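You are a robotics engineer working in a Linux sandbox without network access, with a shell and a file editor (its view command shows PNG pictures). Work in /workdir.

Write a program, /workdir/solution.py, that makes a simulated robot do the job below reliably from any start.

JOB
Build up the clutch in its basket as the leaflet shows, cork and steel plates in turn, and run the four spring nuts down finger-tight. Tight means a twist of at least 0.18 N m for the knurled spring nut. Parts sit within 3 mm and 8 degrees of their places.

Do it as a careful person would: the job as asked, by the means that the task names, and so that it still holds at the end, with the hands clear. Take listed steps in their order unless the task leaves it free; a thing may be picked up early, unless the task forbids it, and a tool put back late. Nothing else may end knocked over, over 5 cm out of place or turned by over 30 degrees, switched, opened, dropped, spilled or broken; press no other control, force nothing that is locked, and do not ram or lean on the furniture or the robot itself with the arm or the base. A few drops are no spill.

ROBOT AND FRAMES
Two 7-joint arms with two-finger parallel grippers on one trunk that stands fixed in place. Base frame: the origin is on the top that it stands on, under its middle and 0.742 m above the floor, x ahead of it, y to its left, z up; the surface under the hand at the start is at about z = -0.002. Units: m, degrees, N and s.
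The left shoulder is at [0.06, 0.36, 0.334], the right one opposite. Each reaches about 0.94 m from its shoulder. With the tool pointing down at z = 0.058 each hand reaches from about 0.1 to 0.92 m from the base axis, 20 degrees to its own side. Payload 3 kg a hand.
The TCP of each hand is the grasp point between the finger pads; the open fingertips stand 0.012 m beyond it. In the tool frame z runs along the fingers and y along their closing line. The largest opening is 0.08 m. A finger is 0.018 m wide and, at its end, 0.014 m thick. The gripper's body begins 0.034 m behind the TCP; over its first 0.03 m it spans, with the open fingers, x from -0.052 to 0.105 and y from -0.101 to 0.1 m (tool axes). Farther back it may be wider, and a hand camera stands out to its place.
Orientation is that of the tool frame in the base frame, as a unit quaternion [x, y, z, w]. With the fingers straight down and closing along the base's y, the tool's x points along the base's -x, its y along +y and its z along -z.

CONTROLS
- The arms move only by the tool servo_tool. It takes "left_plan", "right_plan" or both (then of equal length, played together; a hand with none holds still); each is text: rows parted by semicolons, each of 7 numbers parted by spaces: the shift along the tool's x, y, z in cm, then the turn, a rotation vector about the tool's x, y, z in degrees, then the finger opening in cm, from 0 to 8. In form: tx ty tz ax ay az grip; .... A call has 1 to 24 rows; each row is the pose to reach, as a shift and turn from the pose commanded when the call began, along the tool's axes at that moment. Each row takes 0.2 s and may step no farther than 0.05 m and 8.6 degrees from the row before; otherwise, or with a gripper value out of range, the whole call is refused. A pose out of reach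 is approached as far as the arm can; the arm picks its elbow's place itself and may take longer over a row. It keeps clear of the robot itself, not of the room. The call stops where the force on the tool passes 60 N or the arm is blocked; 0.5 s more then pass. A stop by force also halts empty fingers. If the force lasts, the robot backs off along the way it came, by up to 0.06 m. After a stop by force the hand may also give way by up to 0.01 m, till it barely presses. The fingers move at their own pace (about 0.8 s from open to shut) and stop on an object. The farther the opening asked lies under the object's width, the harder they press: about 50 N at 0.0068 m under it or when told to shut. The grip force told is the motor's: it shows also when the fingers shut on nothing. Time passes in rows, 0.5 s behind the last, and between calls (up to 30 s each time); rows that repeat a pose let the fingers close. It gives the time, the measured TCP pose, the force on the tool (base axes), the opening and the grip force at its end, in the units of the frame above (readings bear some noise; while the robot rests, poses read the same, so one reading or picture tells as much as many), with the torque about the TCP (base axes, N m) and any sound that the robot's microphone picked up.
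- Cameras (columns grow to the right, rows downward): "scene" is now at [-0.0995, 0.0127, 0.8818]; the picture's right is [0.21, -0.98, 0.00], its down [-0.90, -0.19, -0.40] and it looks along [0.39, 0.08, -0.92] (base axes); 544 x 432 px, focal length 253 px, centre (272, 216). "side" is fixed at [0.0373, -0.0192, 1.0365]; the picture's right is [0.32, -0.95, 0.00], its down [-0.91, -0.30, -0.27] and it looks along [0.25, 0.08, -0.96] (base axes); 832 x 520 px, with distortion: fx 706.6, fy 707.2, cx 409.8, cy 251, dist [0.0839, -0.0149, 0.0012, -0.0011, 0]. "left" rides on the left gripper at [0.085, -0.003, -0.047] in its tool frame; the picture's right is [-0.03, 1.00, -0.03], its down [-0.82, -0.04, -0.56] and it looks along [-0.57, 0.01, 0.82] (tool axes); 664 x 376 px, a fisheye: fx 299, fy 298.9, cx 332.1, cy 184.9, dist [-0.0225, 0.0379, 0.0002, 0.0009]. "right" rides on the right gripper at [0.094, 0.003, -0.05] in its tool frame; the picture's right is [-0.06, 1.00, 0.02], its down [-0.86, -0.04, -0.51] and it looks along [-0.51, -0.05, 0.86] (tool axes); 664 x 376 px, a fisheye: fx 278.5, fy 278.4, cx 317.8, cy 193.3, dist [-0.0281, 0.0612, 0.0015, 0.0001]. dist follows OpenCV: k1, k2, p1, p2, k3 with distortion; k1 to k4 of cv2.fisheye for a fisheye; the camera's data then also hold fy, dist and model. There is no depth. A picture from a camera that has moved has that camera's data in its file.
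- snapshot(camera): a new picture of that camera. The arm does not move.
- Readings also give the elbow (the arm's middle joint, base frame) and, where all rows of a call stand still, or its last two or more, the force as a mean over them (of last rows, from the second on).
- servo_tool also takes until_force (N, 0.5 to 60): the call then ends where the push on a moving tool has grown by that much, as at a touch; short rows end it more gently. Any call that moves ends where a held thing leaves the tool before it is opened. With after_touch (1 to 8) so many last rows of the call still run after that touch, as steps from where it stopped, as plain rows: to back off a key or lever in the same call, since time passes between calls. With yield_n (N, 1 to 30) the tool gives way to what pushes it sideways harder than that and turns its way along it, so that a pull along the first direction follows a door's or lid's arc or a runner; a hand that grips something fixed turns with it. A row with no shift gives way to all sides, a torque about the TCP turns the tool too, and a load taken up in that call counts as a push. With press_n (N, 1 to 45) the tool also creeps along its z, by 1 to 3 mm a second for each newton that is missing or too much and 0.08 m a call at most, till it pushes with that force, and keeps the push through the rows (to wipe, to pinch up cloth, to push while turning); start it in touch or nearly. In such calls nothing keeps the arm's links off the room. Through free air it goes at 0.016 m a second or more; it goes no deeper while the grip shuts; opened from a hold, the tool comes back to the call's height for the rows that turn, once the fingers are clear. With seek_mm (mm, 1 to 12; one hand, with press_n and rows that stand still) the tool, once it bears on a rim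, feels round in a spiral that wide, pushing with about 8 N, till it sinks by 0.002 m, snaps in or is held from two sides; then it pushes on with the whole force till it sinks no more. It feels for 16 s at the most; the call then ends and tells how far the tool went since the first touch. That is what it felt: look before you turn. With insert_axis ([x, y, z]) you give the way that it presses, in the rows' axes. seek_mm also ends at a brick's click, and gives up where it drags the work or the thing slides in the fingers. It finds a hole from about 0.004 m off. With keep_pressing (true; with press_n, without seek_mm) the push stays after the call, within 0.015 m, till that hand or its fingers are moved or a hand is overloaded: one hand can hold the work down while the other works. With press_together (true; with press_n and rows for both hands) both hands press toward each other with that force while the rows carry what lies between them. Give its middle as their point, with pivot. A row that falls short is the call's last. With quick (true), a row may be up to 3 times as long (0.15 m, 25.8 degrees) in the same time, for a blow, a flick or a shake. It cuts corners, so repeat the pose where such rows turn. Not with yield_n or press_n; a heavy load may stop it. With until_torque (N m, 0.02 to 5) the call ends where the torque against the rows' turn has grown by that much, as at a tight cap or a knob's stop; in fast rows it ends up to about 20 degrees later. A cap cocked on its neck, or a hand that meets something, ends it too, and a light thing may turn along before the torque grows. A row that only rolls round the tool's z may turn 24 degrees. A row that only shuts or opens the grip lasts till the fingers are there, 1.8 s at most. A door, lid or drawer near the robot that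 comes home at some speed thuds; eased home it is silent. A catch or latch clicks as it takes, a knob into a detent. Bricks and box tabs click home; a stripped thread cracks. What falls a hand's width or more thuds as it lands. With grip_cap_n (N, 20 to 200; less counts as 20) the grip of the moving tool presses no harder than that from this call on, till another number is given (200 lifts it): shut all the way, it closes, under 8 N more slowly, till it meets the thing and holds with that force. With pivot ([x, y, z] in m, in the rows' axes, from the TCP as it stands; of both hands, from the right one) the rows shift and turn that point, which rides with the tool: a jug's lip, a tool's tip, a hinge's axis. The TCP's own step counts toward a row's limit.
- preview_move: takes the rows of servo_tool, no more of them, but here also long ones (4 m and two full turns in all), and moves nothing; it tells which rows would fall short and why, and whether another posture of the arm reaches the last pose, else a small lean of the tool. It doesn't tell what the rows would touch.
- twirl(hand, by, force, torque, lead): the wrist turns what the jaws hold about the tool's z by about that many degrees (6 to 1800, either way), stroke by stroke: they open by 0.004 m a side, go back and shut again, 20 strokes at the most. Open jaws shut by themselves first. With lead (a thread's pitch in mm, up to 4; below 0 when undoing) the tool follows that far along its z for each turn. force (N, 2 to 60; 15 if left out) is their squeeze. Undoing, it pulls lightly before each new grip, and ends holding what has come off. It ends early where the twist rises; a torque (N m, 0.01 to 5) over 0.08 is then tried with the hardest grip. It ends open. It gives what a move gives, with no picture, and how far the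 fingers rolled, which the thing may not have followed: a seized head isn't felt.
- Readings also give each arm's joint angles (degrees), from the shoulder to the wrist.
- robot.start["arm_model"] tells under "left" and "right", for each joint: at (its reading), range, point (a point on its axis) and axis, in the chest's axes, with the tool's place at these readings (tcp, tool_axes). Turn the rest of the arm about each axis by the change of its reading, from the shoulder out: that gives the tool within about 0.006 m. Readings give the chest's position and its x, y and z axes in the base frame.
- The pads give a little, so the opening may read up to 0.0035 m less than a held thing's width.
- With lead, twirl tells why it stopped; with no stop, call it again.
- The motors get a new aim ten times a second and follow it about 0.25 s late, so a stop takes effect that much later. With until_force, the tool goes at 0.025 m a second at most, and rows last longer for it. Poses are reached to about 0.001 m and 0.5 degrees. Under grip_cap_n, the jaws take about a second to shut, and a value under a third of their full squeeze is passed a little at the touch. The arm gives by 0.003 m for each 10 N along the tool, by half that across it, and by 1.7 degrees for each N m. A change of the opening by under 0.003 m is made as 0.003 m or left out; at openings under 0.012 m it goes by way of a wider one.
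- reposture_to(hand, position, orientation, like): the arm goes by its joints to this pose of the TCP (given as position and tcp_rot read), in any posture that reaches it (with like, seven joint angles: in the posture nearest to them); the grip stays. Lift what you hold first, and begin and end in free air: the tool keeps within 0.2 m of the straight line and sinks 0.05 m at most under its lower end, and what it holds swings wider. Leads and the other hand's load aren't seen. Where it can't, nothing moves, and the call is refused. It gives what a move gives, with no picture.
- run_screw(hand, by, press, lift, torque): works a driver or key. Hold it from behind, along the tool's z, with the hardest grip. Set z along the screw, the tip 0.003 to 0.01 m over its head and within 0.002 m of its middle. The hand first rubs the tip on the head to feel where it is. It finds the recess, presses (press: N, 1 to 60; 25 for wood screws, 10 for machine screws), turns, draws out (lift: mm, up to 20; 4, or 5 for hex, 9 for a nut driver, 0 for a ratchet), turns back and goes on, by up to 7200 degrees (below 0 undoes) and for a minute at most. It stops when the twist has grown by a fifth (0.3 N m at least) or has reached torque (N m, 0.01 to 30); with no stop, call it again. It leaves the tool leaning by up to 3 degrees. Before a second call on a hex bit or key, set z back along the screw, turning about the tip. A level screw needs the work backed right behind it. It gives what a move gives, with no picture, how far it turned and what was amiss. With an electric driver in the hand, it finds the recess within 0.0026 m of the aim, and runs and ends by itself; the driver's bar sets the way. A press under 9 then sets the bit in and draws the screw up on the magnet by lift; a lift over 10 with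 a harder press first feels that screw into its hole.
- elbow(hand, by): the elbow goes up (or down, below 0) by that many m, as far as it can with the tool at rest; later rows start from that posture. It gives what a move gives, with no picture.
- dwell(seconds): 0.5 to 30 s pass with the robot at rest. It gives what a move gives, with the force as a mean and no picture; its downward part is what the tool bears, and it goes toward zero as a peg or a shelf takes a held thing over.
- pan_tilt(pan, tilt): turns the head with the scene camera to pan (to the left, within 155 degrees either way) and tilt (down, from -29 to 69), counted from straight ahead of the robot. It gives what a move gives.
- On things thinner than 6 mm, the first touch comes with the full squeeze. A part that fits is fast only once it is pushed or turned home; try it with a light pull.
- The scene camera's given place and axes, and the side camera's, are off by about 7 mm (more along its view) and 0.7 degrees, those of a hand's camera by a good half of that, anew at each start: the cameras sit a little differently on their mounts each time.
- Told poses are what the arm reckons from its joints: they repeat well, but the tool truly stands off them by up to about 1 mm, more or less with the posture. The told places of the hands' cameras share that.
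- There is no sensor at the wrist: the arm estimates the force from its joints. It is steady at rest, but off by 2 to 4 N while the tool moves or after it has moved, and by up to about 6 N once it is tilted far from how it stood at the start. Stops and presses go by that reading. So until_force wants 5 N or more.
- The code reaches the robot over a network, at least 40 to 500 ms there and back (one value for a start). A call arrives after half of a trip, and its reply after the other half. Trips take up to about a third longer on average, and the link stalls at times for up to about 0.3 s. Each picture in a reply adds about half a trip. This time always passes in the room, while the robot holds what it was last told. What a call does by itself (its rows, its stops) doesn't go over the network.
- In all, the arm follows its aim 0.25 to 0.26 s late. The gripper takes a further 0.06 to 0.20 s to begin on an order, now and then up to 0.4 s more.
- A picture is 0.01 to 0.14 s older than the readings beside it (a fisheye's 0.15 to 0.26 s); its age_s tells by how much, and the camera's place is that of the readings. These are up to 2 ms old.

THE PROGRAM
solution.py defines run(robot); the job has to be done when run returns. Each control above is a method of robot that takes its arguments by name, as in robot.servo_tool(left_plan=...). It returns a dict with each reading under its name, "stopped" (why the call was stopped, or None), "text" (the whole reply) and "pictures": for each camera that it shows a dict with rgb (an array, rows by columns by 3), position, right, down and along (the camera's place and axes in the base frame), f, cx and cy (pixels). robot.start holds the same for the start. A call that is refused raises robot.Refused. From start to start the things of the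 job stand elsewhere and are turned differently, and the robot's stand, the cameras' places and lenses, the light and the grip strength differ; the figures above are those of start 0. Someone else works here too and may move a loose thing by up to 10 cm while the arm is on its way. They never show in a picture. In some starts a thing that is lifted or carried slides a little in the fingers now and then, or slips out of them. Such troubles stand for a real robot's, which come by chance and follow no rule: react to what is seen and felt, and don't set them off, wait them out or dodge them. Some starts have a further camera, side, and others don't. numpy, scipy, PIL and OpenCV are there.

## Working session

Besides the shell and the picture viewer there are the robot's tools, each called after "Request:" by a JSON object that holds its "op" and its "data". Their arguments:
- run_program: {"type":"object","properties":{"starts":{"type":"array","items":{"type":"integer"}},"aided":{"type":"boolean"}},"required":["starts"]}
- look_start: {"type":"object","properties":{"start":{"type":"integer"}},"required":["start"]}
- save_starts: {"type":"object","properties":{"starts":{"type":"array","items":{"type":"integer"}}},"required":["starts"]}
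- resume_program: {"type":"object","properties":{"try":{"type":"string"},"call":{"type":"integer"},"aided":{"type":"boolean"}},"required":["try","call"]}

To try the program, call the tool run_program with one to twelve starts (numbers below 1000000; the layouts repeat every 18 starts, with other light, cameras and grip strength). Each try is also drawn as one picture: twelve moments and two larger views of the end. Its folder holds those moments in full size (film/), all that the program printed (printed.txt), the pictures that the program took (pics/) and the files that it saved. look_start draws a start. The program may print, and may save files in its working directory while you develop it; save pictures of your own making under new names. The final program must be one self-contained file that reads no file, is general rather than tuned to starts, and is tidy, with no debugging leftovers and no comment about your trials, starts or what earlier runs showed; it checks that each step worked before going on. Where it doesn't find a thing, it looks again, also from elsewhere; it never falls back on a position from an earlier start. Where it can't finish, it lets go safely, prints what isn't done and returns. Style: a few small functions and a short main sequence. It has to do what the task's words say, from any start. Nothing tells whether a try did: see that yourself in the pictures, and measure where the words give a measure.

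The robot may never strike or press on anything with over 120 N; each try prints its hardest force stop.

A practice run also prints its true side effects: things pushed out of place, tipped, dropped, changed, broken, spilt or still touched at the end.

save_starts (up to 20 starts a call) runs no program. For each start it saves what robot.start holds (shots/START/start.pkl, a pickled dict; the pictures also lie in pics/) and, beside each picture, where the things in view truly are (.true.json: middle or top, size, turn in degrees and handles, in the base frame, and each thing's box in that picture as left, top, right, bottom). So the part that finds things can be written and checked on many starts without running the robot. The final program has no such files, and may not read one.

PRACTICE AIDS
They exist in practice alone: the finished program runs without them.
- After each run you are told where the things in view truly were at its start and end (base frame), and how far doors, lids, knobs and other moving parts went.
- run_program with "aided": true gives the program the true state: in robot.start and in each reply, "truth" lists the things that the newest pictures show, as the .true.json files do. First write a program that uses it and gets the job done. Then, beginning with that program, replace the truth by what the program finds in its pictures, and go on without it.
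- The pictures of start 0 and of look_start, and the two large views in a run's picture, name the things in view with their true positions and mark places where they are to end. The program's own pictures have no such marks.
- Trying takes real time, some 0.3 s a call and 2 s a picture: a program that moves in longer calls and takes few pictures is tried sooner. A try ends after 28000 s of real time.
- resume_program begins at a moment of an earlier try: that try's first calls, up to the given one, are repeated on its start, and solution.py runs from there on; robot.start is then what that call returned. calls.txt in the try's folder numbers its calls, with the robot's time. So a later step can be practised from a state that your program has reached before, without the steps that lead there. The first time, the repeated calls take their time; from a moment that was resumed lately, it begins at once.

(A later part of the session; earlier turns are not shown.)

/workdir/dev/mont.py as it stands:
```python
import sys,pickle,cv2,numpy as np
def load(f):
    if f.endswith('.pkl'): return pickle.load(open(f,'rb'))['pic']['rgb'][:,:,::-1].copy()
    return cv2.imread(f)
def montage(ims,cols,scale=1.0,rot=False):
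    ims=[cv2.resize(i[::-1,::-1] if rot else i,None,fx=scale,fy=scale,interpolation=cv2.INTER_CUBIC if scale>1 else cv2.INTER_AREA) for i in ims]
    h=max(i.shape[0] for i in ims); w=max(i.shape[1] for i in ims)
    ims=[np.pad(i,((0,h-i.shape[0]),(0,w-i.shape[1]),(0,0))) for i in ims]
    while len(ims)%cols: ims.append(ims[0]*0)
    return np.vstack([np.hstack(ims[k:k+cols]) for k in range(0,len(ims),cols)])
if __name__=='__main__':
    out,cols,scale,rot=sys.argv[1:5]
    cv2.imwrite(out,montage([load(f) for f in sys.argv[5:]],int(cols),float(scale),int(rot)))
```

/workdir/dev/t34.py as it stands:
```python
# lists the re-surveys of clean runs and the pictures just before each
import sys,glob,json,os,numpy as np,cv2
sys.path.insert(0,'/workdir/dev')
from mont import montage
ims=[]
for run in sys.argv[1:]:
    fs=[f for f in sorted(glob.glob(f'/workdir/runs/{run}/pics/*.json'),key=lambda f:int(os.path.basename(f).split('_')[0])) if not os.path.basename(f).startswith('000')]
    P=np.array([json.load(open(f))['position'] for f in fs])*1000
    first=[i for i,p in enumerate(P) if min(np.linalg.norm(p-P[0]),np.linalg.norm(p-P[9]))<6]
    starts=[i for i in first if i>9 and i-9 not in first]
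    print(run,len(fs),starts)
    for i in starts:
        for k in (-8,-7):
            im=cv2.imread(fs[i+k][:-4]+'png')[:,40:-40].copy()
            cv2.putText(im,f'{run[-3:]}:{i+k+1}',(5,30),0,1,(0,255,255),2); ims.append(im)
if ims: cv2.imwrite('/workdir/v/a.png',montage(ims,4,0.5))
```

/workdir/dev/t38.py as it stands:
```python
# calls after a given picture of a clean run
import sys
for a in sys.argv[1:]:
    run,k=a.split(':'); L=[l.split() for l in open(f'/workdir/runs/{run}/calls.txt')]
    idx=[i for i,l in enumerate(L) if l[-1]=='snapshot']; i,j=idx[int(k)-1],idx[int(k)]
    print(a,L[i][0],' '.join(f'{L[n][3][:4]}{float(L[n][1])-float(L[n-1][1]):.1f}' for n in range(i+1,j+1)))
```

Request:
{"op": "run_program", "data": {"starts": [254,255,256,257,258,259,260,261,262,263,264,265]}}

```text
start 254: the program ran to its end; ended at 2677 s after 1222 calls; force stops 0; side effects: none; picture: runs/055_start254/film.png
truly, at the start (base frame, m): cork-lined plate middle [0.274, 0.19, 0.014], turned -100.0 degrees; toothed steel plate middle [0.244, -0.283, 0.013], turned -103.0 degrees; cork-lined plate middle [0.289, 0.342, 0.014], turned -82.0 degrees; toothed steel plate middle [0.394, -0.292, 0.013], turned -98.0 degrees; cork-lined plate middle [0.44, 0.332, 0.014], turned -80.0 degrees; pressure plate middle [0.427, 0.183, 0.021], turned -96.0 degrees; brass thrust button middle [0.068, -0.115, 0.004], turned -77.0 degrees; clutch spring middle [0.128, 0.063, 0.004], turned 151.0 degrees; clutch spring middle [0.302, -0.179, 0.019], turned -48.0 degrees; clutch spring middle [0.456, -0.19, 0.004], turned -26.0 degrees; clutch spring middle [0.147, -0.045, 0.004], turned 69.0 degrees; knurled spring nut middle [0.363, 0.017, -0.001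], turned 19.0 degrees; knurled spring nut middle [0.409, -0.045, -0.001], turned 40.0 degrees; knurled spring nut middle [0.341, 0.107, -0.001], turned -27.0 degrees; knurled spring nut middle [0.386, -0.383, -0.001], turned 84.0 degrees; clutch pack leaflet middle [0.591, -0.082, 0.129], turned -95.0 degrees
truly, at the end (base frame, m): cork-lined plate middle [0.262, 0.028, 0.022], turned -139.0 degrees; toothed steel plate middle [0.262, 0.028, 0.025], turned -154.0 degrees; cork-lined plate middle [0.262, 0.028, 0.027], turned -140.0 degrees; toothed steel plate middle [0.262, 0.028, 0.03], turned -126.0 degrees; cork-lined plate middle [0.262, 0.028, 0.032], turned -95.0 degrees; pressure plate middle [0.262, 0.028, 0.042], turned 85.0 degrees; brass thrust button middle [0.262, 0.028, 0.05], turned -21.0 degrees; clutch spring middle [0.29, 0.026, 0.048], turned -172.0 degrees; clutch spring middle [0.259, 0.0, 0.048], turned 3.0 degrees; clutch spring middle [0.264, 0.056, 0.048], turned -119.0 degrees; clutch spring middle [0.234, 0.031, 0.048], turned -178.0 degrees; knurled spring nut middle [0.233, 0.031, 0.064], turned -125.0 degrees; knurled spring nut middle [0.259, 0.0, 0.064], turned -108.0 degrees; knurled spring nut middle [0.29, 0.026, 0.064], turned -170.0 degrees; knurled spring nut middle [0.264, 0.057, 0.064], turned -4.0 degrees

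start 255: the program ran to its end; ended at 1784 s after 908 calls; force stops 0; side effects: none; picture: runs/055_start255/film.png
truly, at the start (base frame, m): cork-lined plate middle [0.267, 0.243, 0.018], turned -79.0 degrees; toothed steel plate middle [0.28, -0.247, 0.017], turned -86.0 degrees; cork-lined plate middle [0.25, 0.388, 0.018], turned -79.0 degrees; toothed steel plate middle [0.438, -0.235, 0.017], turned -79.0 degrees; cork-lined plate middle [0.387, 0.389, 0.018], turned -86.0 degrees; pressure plate middle [0.422, 0.231, 0.025], turned -76.0 degrees; brass thrust button middle [0.418, -0.017, 0.008], turned -113.0 degrees; clutch spring middle [0.283, -0.11, 0.024], turned 62.0 degrees; clutch spring middle [0.201, -0.172, 0.008], turned -70.0 degrees; clutch spring middle [0.394, 0.099, 0.008], turned -134.0 degrees; clutch spring middle [0.525, -0.228, 0.008], turned 40.0 degrees; knurled spring nut middle [0.21, -0.003, 0.003], turned -122.0 degrees; knurled spring nut middle [0.466, -0.1, 0.019], turned -23.0 degrees; knurled spring nut middle [0.485, -0.31, 0.003], turned -115.0 degrees; knurled spring nut middle [0.346, 0.034, 0.003], turned -63.0 degrees; clutch pack leaflet middle [0.61, 0.054, 0.134], turned -87.0 degrees
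truly, at the end (base frame, m): cork-lined plate middle [0.269, 0.065, 0.028], turned -131.0 degrees; toothed steel plate middle [0.269, 0.065, 0.03], turned 123.0 degrees; cork-lined plate middle [0.269, 0.065, 0.033], turned -86.0 degrees; toothed steel plate middle [0.268, 0.065, 0.036], turned 65.0 degrees; cork-lined plate middle [0.269, 0.066, 0.038], turned -41.0 degrees; pressure plate middle [0.269, 0.065, 0.049], turned -86.0 degrees; brass thrust button middle [0.269, 0.065, 0.057], turned 6.0 degrees; clutch spring middle [0.239, 0.064, 0.055], turned 80.0 degrees; clutch spring middle [0.267, 0.096, 0.055], turned -127.0 degrees; clutch spring middle [0.298, 0.068, 0.055], turned -116.0 degrees; clutch spring middle [0.271, 0.036, 0.055], turned 44.0 degrees; knurled spring nut middle [0.239, 0.063, 0.072], turned 160.0 degrees; knurled spring nut middle [0.267, 0.095, 0.072], turned -80.0 degrees; knurled spring nut middle [0.271, 0.036, 0.072], turned 109.0 degrees; knurled spring nut middle [0.299, 0.067, 0.072], turned -32.0 degrees

start 256: the program ran to its end; ended at 2903 s after 1507 calls; force stops 0; side effects: none; picture: runs/055_start256/film.png
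truly, at the start (base frame, m): cork-lined plate middle [0.301, 0.194, 0.017], turned -90.0 degrees; toothed steel plate middle [0.242, -0.297, 0.016], turned -92.0 degrees; cork-lined plate middle [0.305, 0.344, 0.017], turned -102.0 degrees; toothed steel plate middle [0.399, -0.316, 0.016], turned -109.0 degrees; cork-lined plate middle [0.445, 0.293, 0.017], turned -101.0 degrees; pressure plate middle [0.436, 0.174, 0.024], turned -101.0 degrees; brass thrust button middle [0.412, 0.026, 0.007], turned 7.0 degrees; clutch spring middle [0.243, -0.378, 0.007], turned -22.0 degrees; clutch spring middle [0.389, -0.24, 0.004], turned -5.0 degrees; clutch spring middle [0.287, -0.086, 0.007], turned -81.0 degrees; clutch spring middle [0.178, -0.049, 0.007], turned 180.0 degrees; knurled spring nut middle [0.163, -0.2, 0.002], turned -137.0 degrees; knurled spring nut middle [0.136, -0.16, 0.002], turned 74.0 degrees; knurled spring nut middle [0.155, 0.097, 0.002], turned 162.0 degrees; knurled spring nut middle [0.146, -0.003, 0.002], turned -6.0 degrees; clutch pack leaflet middle [0.604, -0.051, 0.135], turned -98.0 degrees
truly, at the end (base frame, m): cork-lined plate middle [0.283, 0.01, 0.025], turned -52.0 degrees; toothed steel plate middle [0.284, 0.01, 0.028], turned -38.0 degrees; cork-lined plate middle [0.283, 0.01, 0.035], turned 83.0 degrees; toothed steel plate middle [0.284, 0.011, 0.033], turned -157.0 degrees; cork-lined plate middle [0.283, 0.01, 0.03], turned -142.0 degrees; pressure plate middle [0.283, 0.01, 0.045], turned 172.0 degrees; brass thrust button middle [0.283, 0.01, 0.053], turned 149.0 degrees; clutch spring middle [0.287, 0.038, 0.051], turned 13.0 degrees; clutch spring middle [0.279, -0.018, 0.051], turned 162.0 degrees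; clutch spring middle [0.255, 0.014, 0.051], turned -89.0 degrees; clutch spring middle [0.311, 0.007, 0.051], turned 94.0 degrees; knurled spring nut middle [0.287, 0.038, 0.067], turned 47.0 degrees; knurled spring nut middle [0.28, -0.017, 0.067], turned -99.0 degrees; knurled spring nut middle [0.311, 0.007, 0.067], turned -105.0 degrees; knurled spring nut middle [0.256, 0.014, 0.067], turned -165.0 degrees

start 257: the program ran to its end; ended at 1608 s after 882 calls; force stops 0; side effects: none; picture: runs/055_start257/film.png
truly, at the start (base frame, m): cork-lined plate middle [0.257, 0.152, 0.018], turned -89.0 degrees; toothed steel plate middle [0.314, -0.328, 0.017], turned -87.0 degrees; cork-lined plate middle [0.262, 0.286, 0.018], turned -92.0 degrees; toothed steel plate middle [0.439, -0.317, 0.017], turned -87.0 degrees; cork-lined plate middle [0.381, 0.281, 0.018], turned -87.0 degrees; pressure plate middle [0.402, 0.138, 0.025], turned -82.0 degrees; brass thrust button middle [0.224, -0.212, 0.007], turned -150.0 degrees; clutch spring middle [0.53, -0.256, 0.007], turned 115.0 degrees; clutch spring middle [0.533, -0.358, 0.007], turned 154.0 degrees; clutch spring middle [0.434, -0.077, 0.007], turned -149.0 degrees; clutch spring middle [0.471, -0.129, 0.022], turned 46.0 degrees; knurled spring nut middle [0.246, 0.039, 0.003], turned -95.0 degrees; knurled spring nut middle [0.368, 0.046, 0.003], turned 93.0 degrees; knurled spring nut middle [0.44, 0.018, 0.003], turned 119.0 degrees; knurled spring nut middle [0.376, -0.003, 0.003], turned -42.0 degrees; large gear middle [0.41, -0.516, 0.007], turned -89.0 degrees
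truly, at the end (base frame, m): cork-lined plate middle [0.293, -0.019, 0.026], turned -176.0 degrees; toothed steel plate middle [0.293, -0.018, 0.028], turned -146.0 degrees; cork-lined plate middle [0.293, -0.019, 0.031], turned -131.0 degrees; toothed steel plate middle [0.292, -0.018, 0.033], turned -56.0 degrees; cork-lined plate middle [0.293, -0.018, 0.036], turned 139.0 degrees; pressure plate middle [0.293, -0.018, 0.046], turned -176.0 degrees; brass thrust button middle [0.293, -0.018, 0.053], turned -101.0 degrees; clutch spring middle [0.291, 0.01, 0.051], turned -152.0 degrees; clutch spring middle [0.295, -0.046, 0.051], turned -113.0 degrees; clutch spring middle [0.321, -0.016, 0.051], turned -145.0 degrees; clutch spring middle [0.265, -0.02, 0.051], turned -9.0 degrees; knurled spring nut middle [0.321, -0.017, 0.067], turned -52.0 degrees; knurled spring nut middle [0.291, 0.009, 0.067], turned 3.0 degrees; knurled spring nut middle [0.295, -0.046, 0.067], turned -179.0 degrees; knurled spring nut middle [0.265, -0.02, 0.067], turned -100.0 degrees

start 258: the program ran to its end; ended at 2420 s after 1312 calls; force stops 0; side effects: none; picture: runs/055_start258/film.png
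truly, at the start (base frame, m): cork-lined plate middle [0.296, 0.17, 0.014], turned -82.0 degrees; toothed steel plate middle [0.289, -0.314, 0.013], turned -83.0 degrees; cork-lined plate middle [0.308, 0.312, 0.014], turned -90.0 degrees; toothed steel plate middle [0.464, -0.314, 0.013], turned -85.0 degrees; cork-lined plate middle [0.438, 0.304, 0.014], turned -93.0 degrees; pressure plate middle [0.428, 0.165, 0.021], turned -97.0 degrees; brass thrust button middle [0.461, -0.057, 0.004], turned 60.0 degrees; clutch spring middle [0.403, -0.175, 0.02], turned -167.0 degrees; clutch spring middle [0.215, -0.095, 0.004], turned 5.0 degrees; clutch spring middle [0.341, -0.087, 0.004], turned -150.0 degrees; clutch spring middle [0.307, -0.134, 0.02], turned 56.0 degrees; knurled spring nut middle [0.227, 0.021, -0.001], turned 157.0 degrees; knurled spring nut middle [0.462, 0.035, -0.001], turned 94.0 degrees; knurled spring nut middle [0.191, 0.062, -0.001], turned -170.0 degrees; knurled spring nut middle [0.207, -0.152, -0.001], turned 77.0 degrees; clutch pack leaflet middle [0.641, 0.013, 0.134], turned -89.0 degrees
truly, at the end (base frame, m): cork-lined plate middle [0.303, -0.002, 0.023], turned -134.0 degrees; toothed steel plate middle [0.304, -0.002, 0.026], turned -90.0 degrees; cork-lined plate middle [0.303, -0.002, 0.028], turned -134.0 degrees; toothed steel plate middle [0.303, -0.002, 0.031], turned -149.0 degrees; cork-lined plate middle [0.304, -0.002, 0.034], turned -135.0 degrees; pressure plate middle [0.304, -0.001, 0.044], turned -89.0 degrees; brass thrust button middle [0.303, -0.001, 0.052], turned 60.0 degrees; clutch spring middle [0.303, -0.031, 0.05], turned -154.0 degrees; clutch spring middle [0.274, -0.002, 0.05], turned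 -58.0 degrees; clutch spring middle [0.333, -0.001, 0.05], turned -148.0 degrees; clutch spring middle [0.302, 0.028, 0.05], turned 54.0 degrees; knurled spring nut middle [0.333, -0.002, 0.067], turned 173.0 degrees; knurled spring nut middle [0.303, 0.027, 0.067], turned 102.0 degrees; knurled spring nut middle [0.274, -0.003, 0.067], turned -36.0 degrees; knurled spring nut middle [0.304, -0.032, 0.067], turned -156.0 degrees

start 259: the program ran to its end; ended at 1882 s after 952 calls; force stops 0; side effects: none; picture: runs/055_start259/film.png
truly, at the start (base frame, m): cork-lined plate middle [0.259, 0.249, 0.011], turned -83.0 degrees; toothed steel plate middle [0.241, -0.231, 0.01], turned -91.0 degrees; cork-lined plate middle [0.27, 0.377, 0.011], turned -93.0 degrees; toothed steel plate middle [0.374, -0.23, 0.01], turned -88.0 degrees; cork-lined plate middle [0.405, 0.395, 0.011], turned -91.0 degrees; pressure plate middle [0.415, 0.244, 0.018], turned -88.0 degrees; brass thrust button middle [0.312, 0.017, 0.001], turned -106.0 degrees; clutch spring middle [0.263, -0.073, 0.016], turned -65.0 degrees; clutch spring middle [0.205, -0.309, 0.001], turned 156.0 degrees; clutch spring middle [0.46, 0.016, 0.001], turned 21.0 degrees; clutch spring middle [0.471, -0.025, 0.001], turned 89.0 degrees; knurled spring nut middle [0.391, 0.085, -0.004], turned 69.0 degrees; knurled spring nut middle [0.169, -0.077, -0.004], turned -101.0 degrees; knurled spring nut middle [0.386, 0.131, -0.004], turned 145.0 degrees; knurled spring nut middle [0.327, 0.123, -0.004], turned 75.0 degrees; clutch pack leaflet middle [0.586, 0.077, 0.125], turned -91.0 degrees
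truly, at the end (base frame, m): cork-lined plate middle [0.259, 0.083, 0.019], turned -46.0 degrees; toothed steel plate middle [0.26, 0.083, 0.022], turned -152.0 degrees; cork-lined plate middle [0.26, 0.083, 0.025], turned -136.0 degrees; toothed steel plate middle [0.26, 0.083, 0.027], turned -32.0 degrees; cork-lined plate middle [0.259, 0.083, 0.03], turned -47.0 degrees; pressure plate middle [0.26, 0.082, 0.04], turned 179.0 degrees; brass thrust button middle [0.26, 0.082, 0.047], turned 173.0 degrees; clutch spring middle [0.231, 0.083, 0.045], turned -84.0 degrees; clutch spring middle [0.26, 0.111, 0.045], turned -171.0 degrees; clutch spring middle [0.288, 0.082, 0.045], turned -177.0 degrees; clutch spring middle [0.258, 0.054, 0.045], turned 175.0 degrees; knurled spring nut middle [0.288, 0.082, 0.062], turned 115.0 degrees; knurled spring nut middle [0.26, 0.111, 0.062], turned 92.0 degrees; knurled spring nut middle [0.259, 0.054, 0.062], turned -122.0 degrees; knurled spring nut middle [0.231, 0.083, 0.062], turned -148.0 degrees

start 260: the program ran to its end; ended at 2226 s after 1224 calls; force stops 0; side effects: none; picture: runs/055_start260/film.png
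truly, at the start (base frame, m): cork-lined plate middle [0.278, 0.178, 0.018], turned -83.0 degrees; toothed steel plate middle [0.242, -0.292, 0.017], turned -95.0 degrees; cork-lined plate middle [0.307, 0.337, 0.018], turned -97.0 degrees; toothed steel plate middle [0.376, -0.284, 0.017], turned -99.0 degrees; cork-lined plate middle [0.438, 0.316, 0.018], turned -103.0 degrees; pressure plate middle [0.455, 0.167, 0.025], turned -102.0 degrees; brass thrust button middle [0.462, -0.097, 0.008], turned -25.0 degrees; clutch spring middle [0.469, -0.247, 0.008], turned 117.0 degrees; clutch spring middle [0.337, -0.379, 0.008], turned -15.0 degrees; clutch spring middle [0.391, 0.018, 0.008], turned -106.0 degrees; clutch spring middle [0.379, 0.055, 0.008], turned 46.0 degrees; knurled spring nut middle [0.372, -0.059, 0.003], turned -32.0 degrees; knurled spring nut middle [0.318, -0.21, 0.003], turned -110.0 degrees; knurled spring nut middle [0.166, 0.102, 0.003], turned 30.0 degrees; knurled spring nut middle [0.203, 0.023, 0.003], turned -4.0 degrees; clutch pack leaflet middle [0.602, -0.018, 0.12], turned -100.0 degrees
truly, at the end (base frame, m): cork-lined plate middle [0.28, 0.023, 0.027], turned -97.0 degrees; toothed steel plate middle [0.28, 0.024, 0.03], turned -157.0 degrees; cork-lined plate middle [0.28, 0.024, 0.032], turned -97.0 degrees; toothed steel plate middle [0.28, 0.024, 0.035], turned 23.0 degrees; cork-lined plate middle [0.28, 0.023, 0.038], turned -141.0 degrees; pressure plate middle [0.28, 0.024, 0.048], turned -97.0 degrees; brass thrust button middle [0.279, 0.024, 0.056], turned 89.0 degrees; clutch spring middle [0.284, 0.052, 0.054], turned -107.0 degrees; clutch spring middle [0.276, -0.006, 0.054], turned -8.0 degrees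; clutch spring middle [0.31, 0.019, 0.054], turned -140.0 degrees; clutch spring middle [0.251, 0.027, 0.054], turned 70.0 degrees; knurled spring nut middle [0.309, 0.02, 0.071], turned 125.0 degrees; knurled spring nut middle [0.283, 0.053, 0.071], turned -14.0 degrees; knurled spring nut middle [0.276, -0.006, 0.071], turned -146.0 degrees; knurled spring nut middle [0.251, 0.027, 0.071], turned -55.0 degrees

start 261: the program ran to its end; ended at 1975 s after 1002 calls; force stops 0; side effects: none; picture: runs/055_start261/film.png
truly, at the start (base frame, m): cork-lined plate middle [0.31, 0.205, 0.02], turned -83.0 degrees; toothed steel plate middle [0.294, -0.287, 0.02], turned -88.0 degrees; cork-lined plate middle [0.289, 0.335, 0.02], turned -97.0 degrees; toothed steel plate middle [0.445, -0.294, 0.02], turned -92.0 degrees; cork-lined plate middle [0.442, 0.339, 0.02], turned -85.0 degrees; pressure plate middle [0.446, 0.191, 0.027], turned -90.0 degrees; brass thrust button middle [0.224, -0.113, 0.01], turned 33.0 degrees; clutch spring middle [0.474, 0.052, 0.01], turned 160.0 degrees; clutch spring middle [0.257, -0.035, 0.01], turned -63.0 degrees; clutch spring middle [0.175, -0.187, 0.01], turned 97.0 degrees; clutch spring middle [0.2, -0.009, 0.01], turned 127.0 degrees; knurled spring nut middle [0.169, -0.056, 0.005], turned -5.0 degrees; knurled spring nut middle [0.429, -0.114, 0.02], turned 123.0 degrees; knurled spring nut middle [0.53, -0.205, 0.005], turned -106.0 degrees; knurled spring nut middle [0.171, -0.151, 0.005], turned 1.0 degrees; clutch pack leaflet middle [0.631, 0.018, 0.124], turned -91.0 degrees
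truly, at the end (base frame, m): cork-lined plate middle [0.305, 0.024, 0.028], turned 134.0 degrees; toothed steel plate middle [0.305, 0.025, 0.031], turned -62.0 degrees; cork-lined plate middle [0.305, 0.024, 0.033], turned -136.0 degrees; toothed steel plate middle [0.304, 0.025, 0.036], turned -151.0 degrees; cork-lined plate middle [0.305, 0.024, 0.038], turned -137.0 degrees; pressure plate middle [0.304, 0.024, 0.048], turned -91.0 degrees; brass thrust button middle [0.305, 0.024, 0.055], turned 78.0 degrees; clutch spring middle [0.304, -0.003, 0.054], turned -156.0 degrees; clutch spring middle [0.276, 0.025, 0.054], turned -33.0 degrees; clutch spring middle [0.306, 0.052, 0.054], turned 112.0 degrees; clutch spring middle [0.333, 0.024, 0.054], turned 66.0 degrees; knurled spring nut middle [0.277, 0.025, 0.069], turned 167.0 degrees; knurled spring nut middle [0.332, 0.024, 0.069], turned -64.0 degrees; knurled spring nut middle [0.305, 0.053, 0.069], turned -73.0 degrees; knurled spring nut middle [0.304, -0.003, 0.069], turned 111.0 degrees

start 262: the program ran to its end; ended at 1680 s after 896 calls; force stops 0; side effects: none; picture: runs/055_start262/film.png
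truly, at the start (base frame, m): cork-lined plate middle [0.256, 0.254, 0.012], turned -100.0 degrees; toothed steel plate middle [0.3, -0.236, 0.011], turned -85.0 degrees; cork-lined plate middle [0.238, 0.393, 0.012], turned -82.0 degrees; toothed steel plate middle [0.431, -0.229, 0.011], turned -100.0 degrees; cork-lined plate middle [0.394, 0.412, 0.012], turned -81.0 degrees; pressure plate middle [0.425, 0.254, 0.019], turned -77.0 degrees; brass thrust button middle [0.22, -0.172, 0.002], turned -25.0 degrees; clutch spring middle [0.455, 0.123, 0.002], turned 142.0 degrees; clutch spring middle [0.159, 0.057, 0.002], turned -138.0 degrees; clutch spring middle [0.334, -0.333, 0.002], turned 50.0 degrees; clutch spring middle [0.347, -0.07, 0.018], turned 107.0 degrees; knurled spring nut middle [0.155, 0.231, -0.003], turned 82.0 degrees; knurled spring nut middle [0.192, -0.084, -0.003], turned -177.0 degrees; knurled spring nut middle [0.377, 0.038, -0.003], turned -100.0 degrees; knurled spring nut middle [0.302, 0.001, -0.003], turned 76.0 degrees; clutch pack leaflet middle [0.609, 0.103, 0.122], turned -85.0 degrees
truly, at the end (base frame, m): cork-lined plate middle [0.283, 0.076, 0.022], turned -130.0 degrees; toothed steel plate middle [0.283, 0.076, 0.024], turned -25.0 degrees; cork-lined plate middle [0.284, 0.077, 0.027], turned 4.0 degrees; toothed steel plate middle [0.284, 0.077, 0.029], turned -55.0 degrees; cork-lined plate middle [0.284, 0.077, 0.032], turned 50.0 degrees; pressure plate middle [0.284, 0.077, 0.043], turned 95.0 degrees; brass thrust button middle [0.284, 0.077, 0.05], turned 36.0 degrees; clutch spring middle [0.281, 0.105, 0.048], turned 56.0 degrees; clutch spring middle [0.313, 0.078, 0.048], turned -89.0 degrees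; clutch spring middle [0.286, 0.046, 0.048], turned 39.0 degrees; clutch spring middle [0.253, 0.074, 0.048], turned 127.0 degrees; knurled spring nut middle [0.286, 0.047, 0.065], turned 137.0 degrees; knurled spring nut middle [0.281, 0.106, 0.065], turned -176.0 degrees; knurled spring nut middle [0.254, 0.074, 0.065], turned -3.0 degrees; knurled spring nut middle [0.313, 0.079, 0.065], turned 133.0 degrees

start 263: the program ran to its end; ended at 1721 s after 877 calls; force stops 0; side effects: none; picture: runs/055_start263/film.png
truly, at the start (base frame, m): cork-lined plate middle [0.245, 0.264, 0.02], turned -87.0 degrees; toothed steel plate middle [0.276, -0.233, 0.019], turned -92.0 degrees; cork-lined plate middle [0.232, 0.401, 0.02], turned -72.0 degrees; toothed steel plate middle [0.42, -0.23, 0.019], turned -88.0 degrees; cork-lined plate middle [0.386, 0.381, 0.02], turned -77.0 degrees; pressure plate middle [0.382, 0.247, 0.026], turned -79.0 degrees; brass thrust button middle [0.493, -0.205, 0.009], turned -20.0 degrees; clutch spring middle [0.271, -0.114, 0.024], turned 152.0 degrees; clutch spring middle [0.231, 0.003, 0.009], turned 67.0 degrees; clutch spring middle [0.163, -0.001, 0.009], turned -70.0 degrees; clutch spring middle [0.383, 0.164, 0.009], turned -168.0 degrees; knurled spring nut middle [0.272, -0.147, 0.005], turned -74.0 degrees; knurled spring nut middle [0.409, -0.068, 0.019], turned -1.0 degrees; knurled spring nut middle [0.176, -0.1, 0.005], turned 157.0 degrees; knurled spring nut middle [0.351, 0.013, 0.005], turned -84.0 degrees; clutch pack leaflet middle [0.604, 0.105, 0.141], turned -89.0 degrees
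truly, at the end (base frame, m): cork-lined plate middle [0.271, 0.077, 0.027], turned -88.0 degrees; toothed steel plate middle [0.27, 0.077, 0.03], turned -149.0 degrees; cork-lined plate middle [0.27, 0.078, 0.037], turned 2.0 degrees; toothed steel plate middle [0.271, 0.077, 0.035], turned -148.0 degrees; cork-lined plate middle [0.271, 0.077, 0.032], turned -133.0 degrees; pressure plate middle [0.271, 0.078, 0.047], turned -178.0 degrees; brass thrust button middle [0.27, 0.078, 0.054], turned 12.0 degrees; clutch spring middle [0.272, 0.05, 0.053], turned 153.0 degrees; clutch spring middle [0.298, 0.079, 0.053], turned 174.0 degrees; clutch spring middle [0.243, 0.077, 0.053], turned -68.0 degrees; clutch spring middle [0.269, 0.105, 0.053], turned -166.0 degrees; knurled spring nut middle [0.271, 0.05, 0.068], turned -107.0 degrees; knurled spring nut middle [0.27, 0.105, 0.068], turned -56.0 degrees; knurled spring nut middle [0.243, 0.076, 0.068], turned -153.0 degrees; knurled spring nut middle [0.298, 0.078, 0.068], turned -170.0 degrees

start 264: the program ran to its end; ended at 2136 s after 1127 calls; force stops 0; side effects: none; picture: runs/055_start264/film.png
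truly, at the start (base frame, m): cork-lined plate middle [0.271, 0.201, 0.019], turned -92.0 degrees; toothed steel plate middle [0.273, -0.274, 0.018], turned -75.0 degrees; cork-lined plate middle [0.312, 0.352, 0.019], turned -103.0 degrees; toothed steel plate middle [0.433, -0.28, 0.018], turned -90.0 degrees; cork-lined plate middle [0.438, 0.347, 0.019], turned -90.0 degrees; pressure plate middle [0.433, 0.199, 0.026], turned -86.0 degrees; brass thrust button middle [0.32, -0.118, 0.025], turned -131.0 degrees; clutch spring middle [0.193, 0.023, 0.009], turned -37.0 degrees; clutch spring middle [0.413, -0.114, 0.025], turned -99.0 degrees; clutch spring middle [0.221, 0.103, 0.006], turned 54.0 degrees; clutch spring middle [0.259, -0.041, 0.009], turned 168.0 degrees; knurled spring nut middle [0.445, -0.047, 0.004], turned -13.0 degrees; knurled spring nut middle [0.282, 0.11, 0.004], turned -9.0 degrees; knurled spring nut middle [0.433, -0.359, 0.004], turned -113.0 degrees; knurled spring nut middle [0.204, -0.044, 0.004], turned -114.0 degrees; clutch pack leaflet middle [0.614, -0.001, 0.126], turned -90.0 degrees
truly, at the end (base frame, m): cork-lined plate middle [0.296, 0.034, 0.029], turned -45.0 degrees; toothed steel plate middle [0.296, 0.033, 0.031], turned 59.0 degrees; cork-lined plate middle [0.296, 0.032, 0.034], turned -91.0 degrees; toothed steel plate middle [0.295, 0.033, 0.037], turned -30.0 degrees; cork-lined plate middle [0.296, 0.034, 0.039], turned 135.0 degrees; pressure plate middle [0.295, 0.034, 0.05], turned -91.0 degrees; brass thrust button middle [0.296, 0.034, 0.058], turned -72.0 degrees; clutch spring middle [0.265, 0.034, 0.056], turned 8.0 degrees; clutch spring middle [0.295, 0.004, 0.056], turned -48.0 degrees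; clutch spring middle [0.296, 0.064, 0.056], turned -13.0 degrees; clutch spring middle [0.325, 0.034, 0.056], turned -163.0 degrees; knurled spring nut middle [0.296, 0.063, 0.073], turned -139.0 degrees; knurled spring nut middle [0.326, 0.033, 0.073], turned -126.0 degrees; knurled spring nut middle [0.296, 0.003, 0.073], turned 61.0 degrees; knurled spring nut middle [0.266, 0.033, 0.073], turned -14.0 degrees

start 265: the program ran to its end; ended at 2263 s after 1009 calls; force stops 0; side effects: none; picture: runs/055_start265/film.png
truly, at the start (base frame, m): cork-lined plate middle [0.267, 0.249, 0.013], turned -96.0 degrees; toothed steel plate middle [0.252, -0.231, 0.012], turned -109.0 degrees; cork-lined plate middle [0.271, 0.403, 0.013], turned -77.0 degrees; toothed steel plate middle [0.383, -0.229, 0.012], turned -81.0 degrees; cork-lined plate middle [0.414, 0.381, 0.013], turned -95.0 degrees; pressure plate middle [0.397, 0.26, 0.02], turned -106.0 degrees; brass thrust button middle [0.315, -0.152, 0.003], turned 13.0 degrees; clutch spring middle [0.135, -0.041, 0.003], turned 73.0 degrees; clutch spring middle [0.155, 0.032, 0.003], turned -135.0 degrees; clutch spring middle [0.208, -0.006, 0.003], turned -34.0 degrees; clutch spring middle [0.45, 0.073, 0.003], turned 49.0 degrees; knurled spring nut middle [0.274, -0.083, 0.013], turned -101.0 degrees; knurled spring nut middle [0.385, -0.06, 0.013], turned -171.0 degrees; knurled spring nut middle [0.191, 0.053, -0.002], turned -11.0 degrees; knurled spring nut middle [0.433, 0.117, -0.002], turned 62.0 degrees; clutch pack leaflet middle [0.58, 0.078, 0.121], turned -94.0 degrees
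truly, at the end (base frame, m): cork-lined plate middle [0.263, 0.085, 0.021], turned -138.0 degrees; toothed steel plate middle [0.263, 0.085, 0.024], turned -64.0 degrees; cork-lined plate middle [0.264, 0.085, 0.027], turned -138.0 degrees; toothed steel plate middle [0.263, 0.085, 0.029], turned -33.0 degrees; cork-lined plate middle [0.263, 0.085, 0.032], turned -48.0 degrees; pressure plate middle [0.263, 0.085, 0.042], turned -93.0 degrees; brass thrust button middle [0.263, 0.085, 0.049], turned -36.0 degrees; clutch spring middle [0.262, 0.056, 0.047], turned 70.0 degrees; clutch spring middle [0.292, 0.083, 0.047], turned 143.0 degrees; clutch spring middle [0.235, 0.086, 0.047], turned -39.0 degrees; clutch spring middle [0.265, 0.113, 0.047], turned 103.0 degrees; knurled spring nut middle [0.292, 0.084, 0.064], turned -70.0 degrees; knurled spring nut middle [0.264, 0.114, 0.064], turned 110.0 degrees; knurled spring nut middle [0.235, 0.086, 0.064], turned 70.0 degrees; knurled spring nut middle [0.262, 0.056, 0.064], turned 138.0 degrees
```

```bash
cd /workdir; cmp solution.py runs/055_start265/solution.py && echo "solution.py is the tested one"; cat runs/055_*/printed.txt; sed -i 's/montage(ims,4,0.5)/montage(ims,6,0.42)/' dev/t34.py; python3 dev/t34.py $(ls runs | grep ^055_) | tee /tmp/r.txt; python3 dev/t38.py $(python3 -c "
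for l in open('/tmp/r.txt'):
    r,n,s=l.split(' ',2)
    for i in eval(s): print(f'{r}:{i-7}')")
```

```text
solution.py is the tested one
055_start254 194 [112]
055_start255 162 []
055_start256 285 [37, 66, 111, 141]
055_start257 162 []
055_start258 221 [53, 99]
055_start259 162 []
055_start260 249 [37, 98, 167]
055_start261 191 [149]
055_start262 163 []
055_start263 162 []
055_start264 225 [101, 151]
055_start265 162 []
055_start254:105 474 serv1.4 prev0.5 serv5.0 snap0.4
055_start256:30 113 serv1.4 serv2.5 serv1.4 serv2.3 serv1.5 prev0.2 serv1.5 prev0.3 serv3.7 snap0.1
055_start256:59 223 serv1.3 serv2.5 serv1.3 serv1.7 serv1.3 prev0.2 serv2.9 snap0.2
055_start256:104 412 serv1.4 serv2.5 serv1.2 serv2.3 serv1.5 prev0.2 serv2.6 prev0.3 serv4.4 snap0.2
055_start256:134 522 serv1.5 serv0.8 serv0.9 serv2.5 serv1.5 serv1.8 serv1.3 serv1.5 prev0.2 serv3.3 snap0.2
055_start258:46 198 serv1.3 serv0.7 serv0.8 serv2.4 serv1.3 serv2.2 serv1.4 prev0.1 serv3.3 prev0.2 serv2.9 snap0.1
055_start258:92 388 serv1.3 serv0.7 serv2.4 serv1.2 serv1.7 serv1.2 prev0.1 serv3.8 snap0.1
055_start260:30 111 serv1.3 serv0.8 serv2.4 serv1.2 serv2.2 serv1.3 serv0.7 serv1.3 serv2.3 repo1.6 prev0.1 serv2.1 snap0.1
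055_start260:91 392 serv1.2 serv2.5 serv1.4 serv1.7 serv1.2 prev0.1 serv3.8 snap0.1
055_start260:160 699 serv1.3 prev0.1 serv3.8 snap0.1
055_start261:142 731 serv1.5 prev0.4 serv2.7 snap0.3
055_start264:94 429 serv1.4 serv2.0 serv1.5 serv1.4 serv2.7 repo3.0 prev0.2 serv2.0 snap0.3
055_start264:144 656 serv1.2 prev0.2 serv4.1 snap0.2
```

View /workdir/v/a.png

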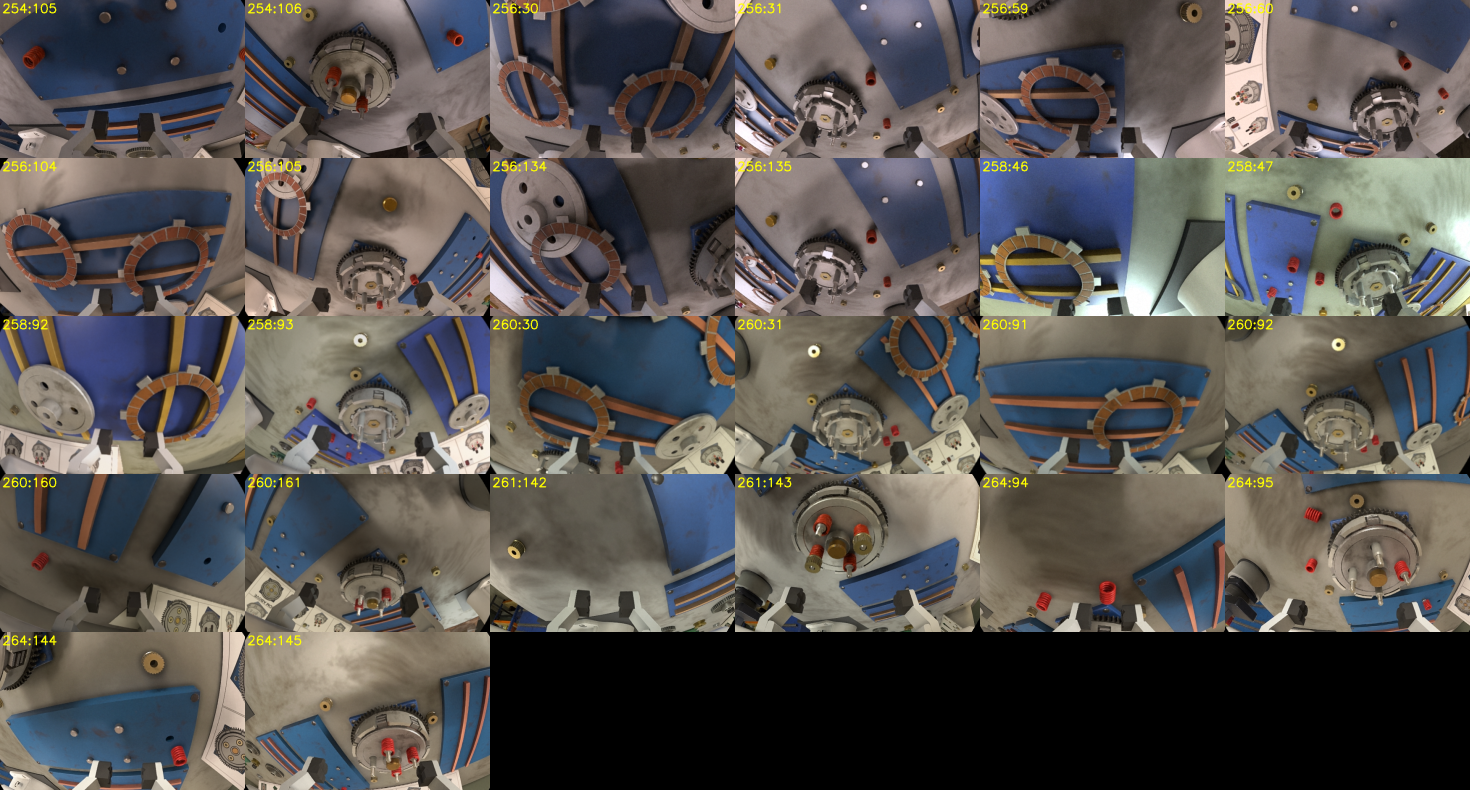

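View /workdir/runs/055_start256/film.png

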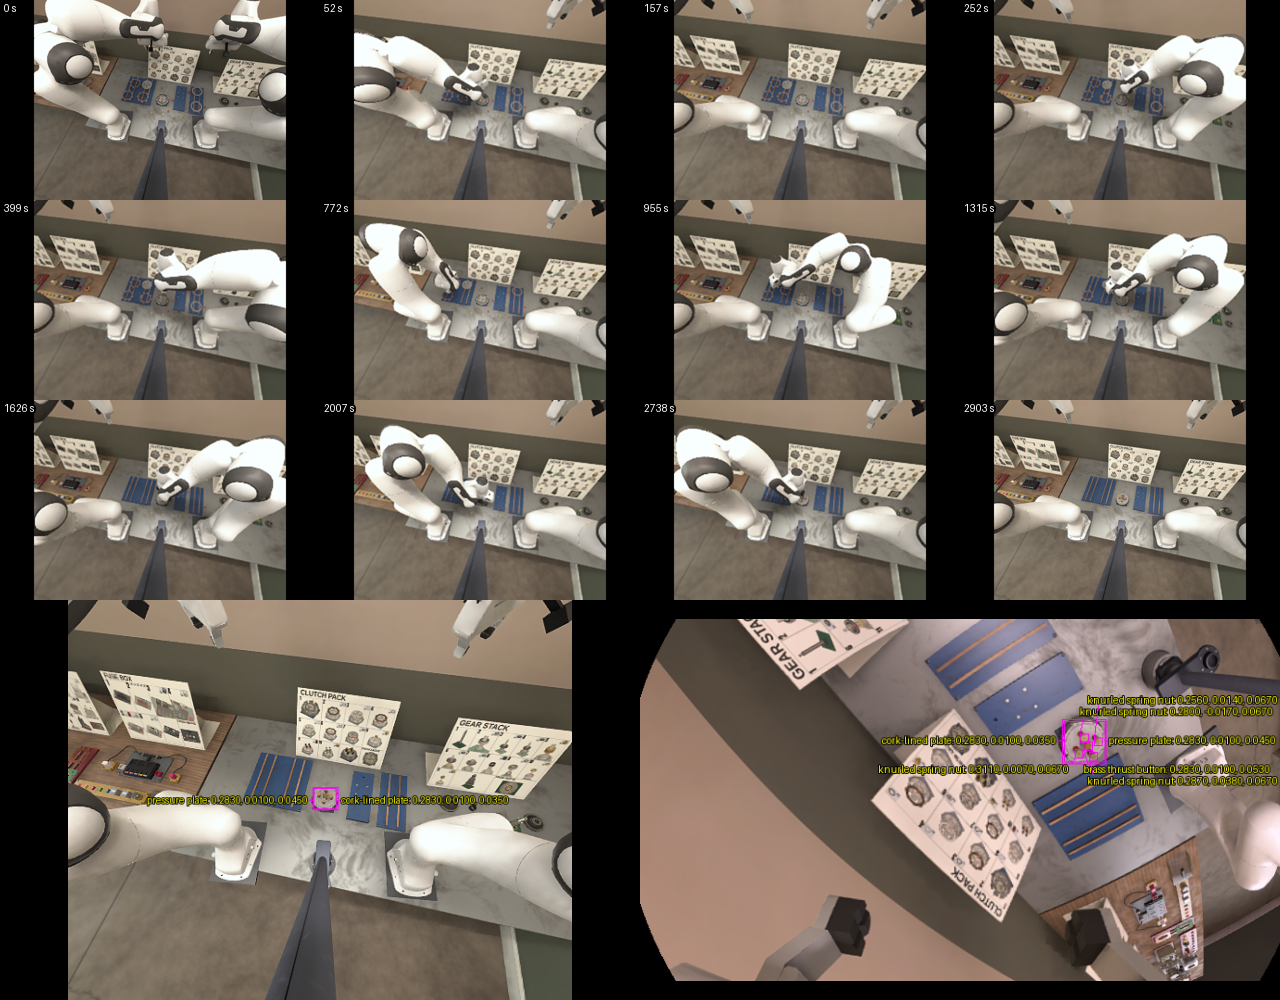

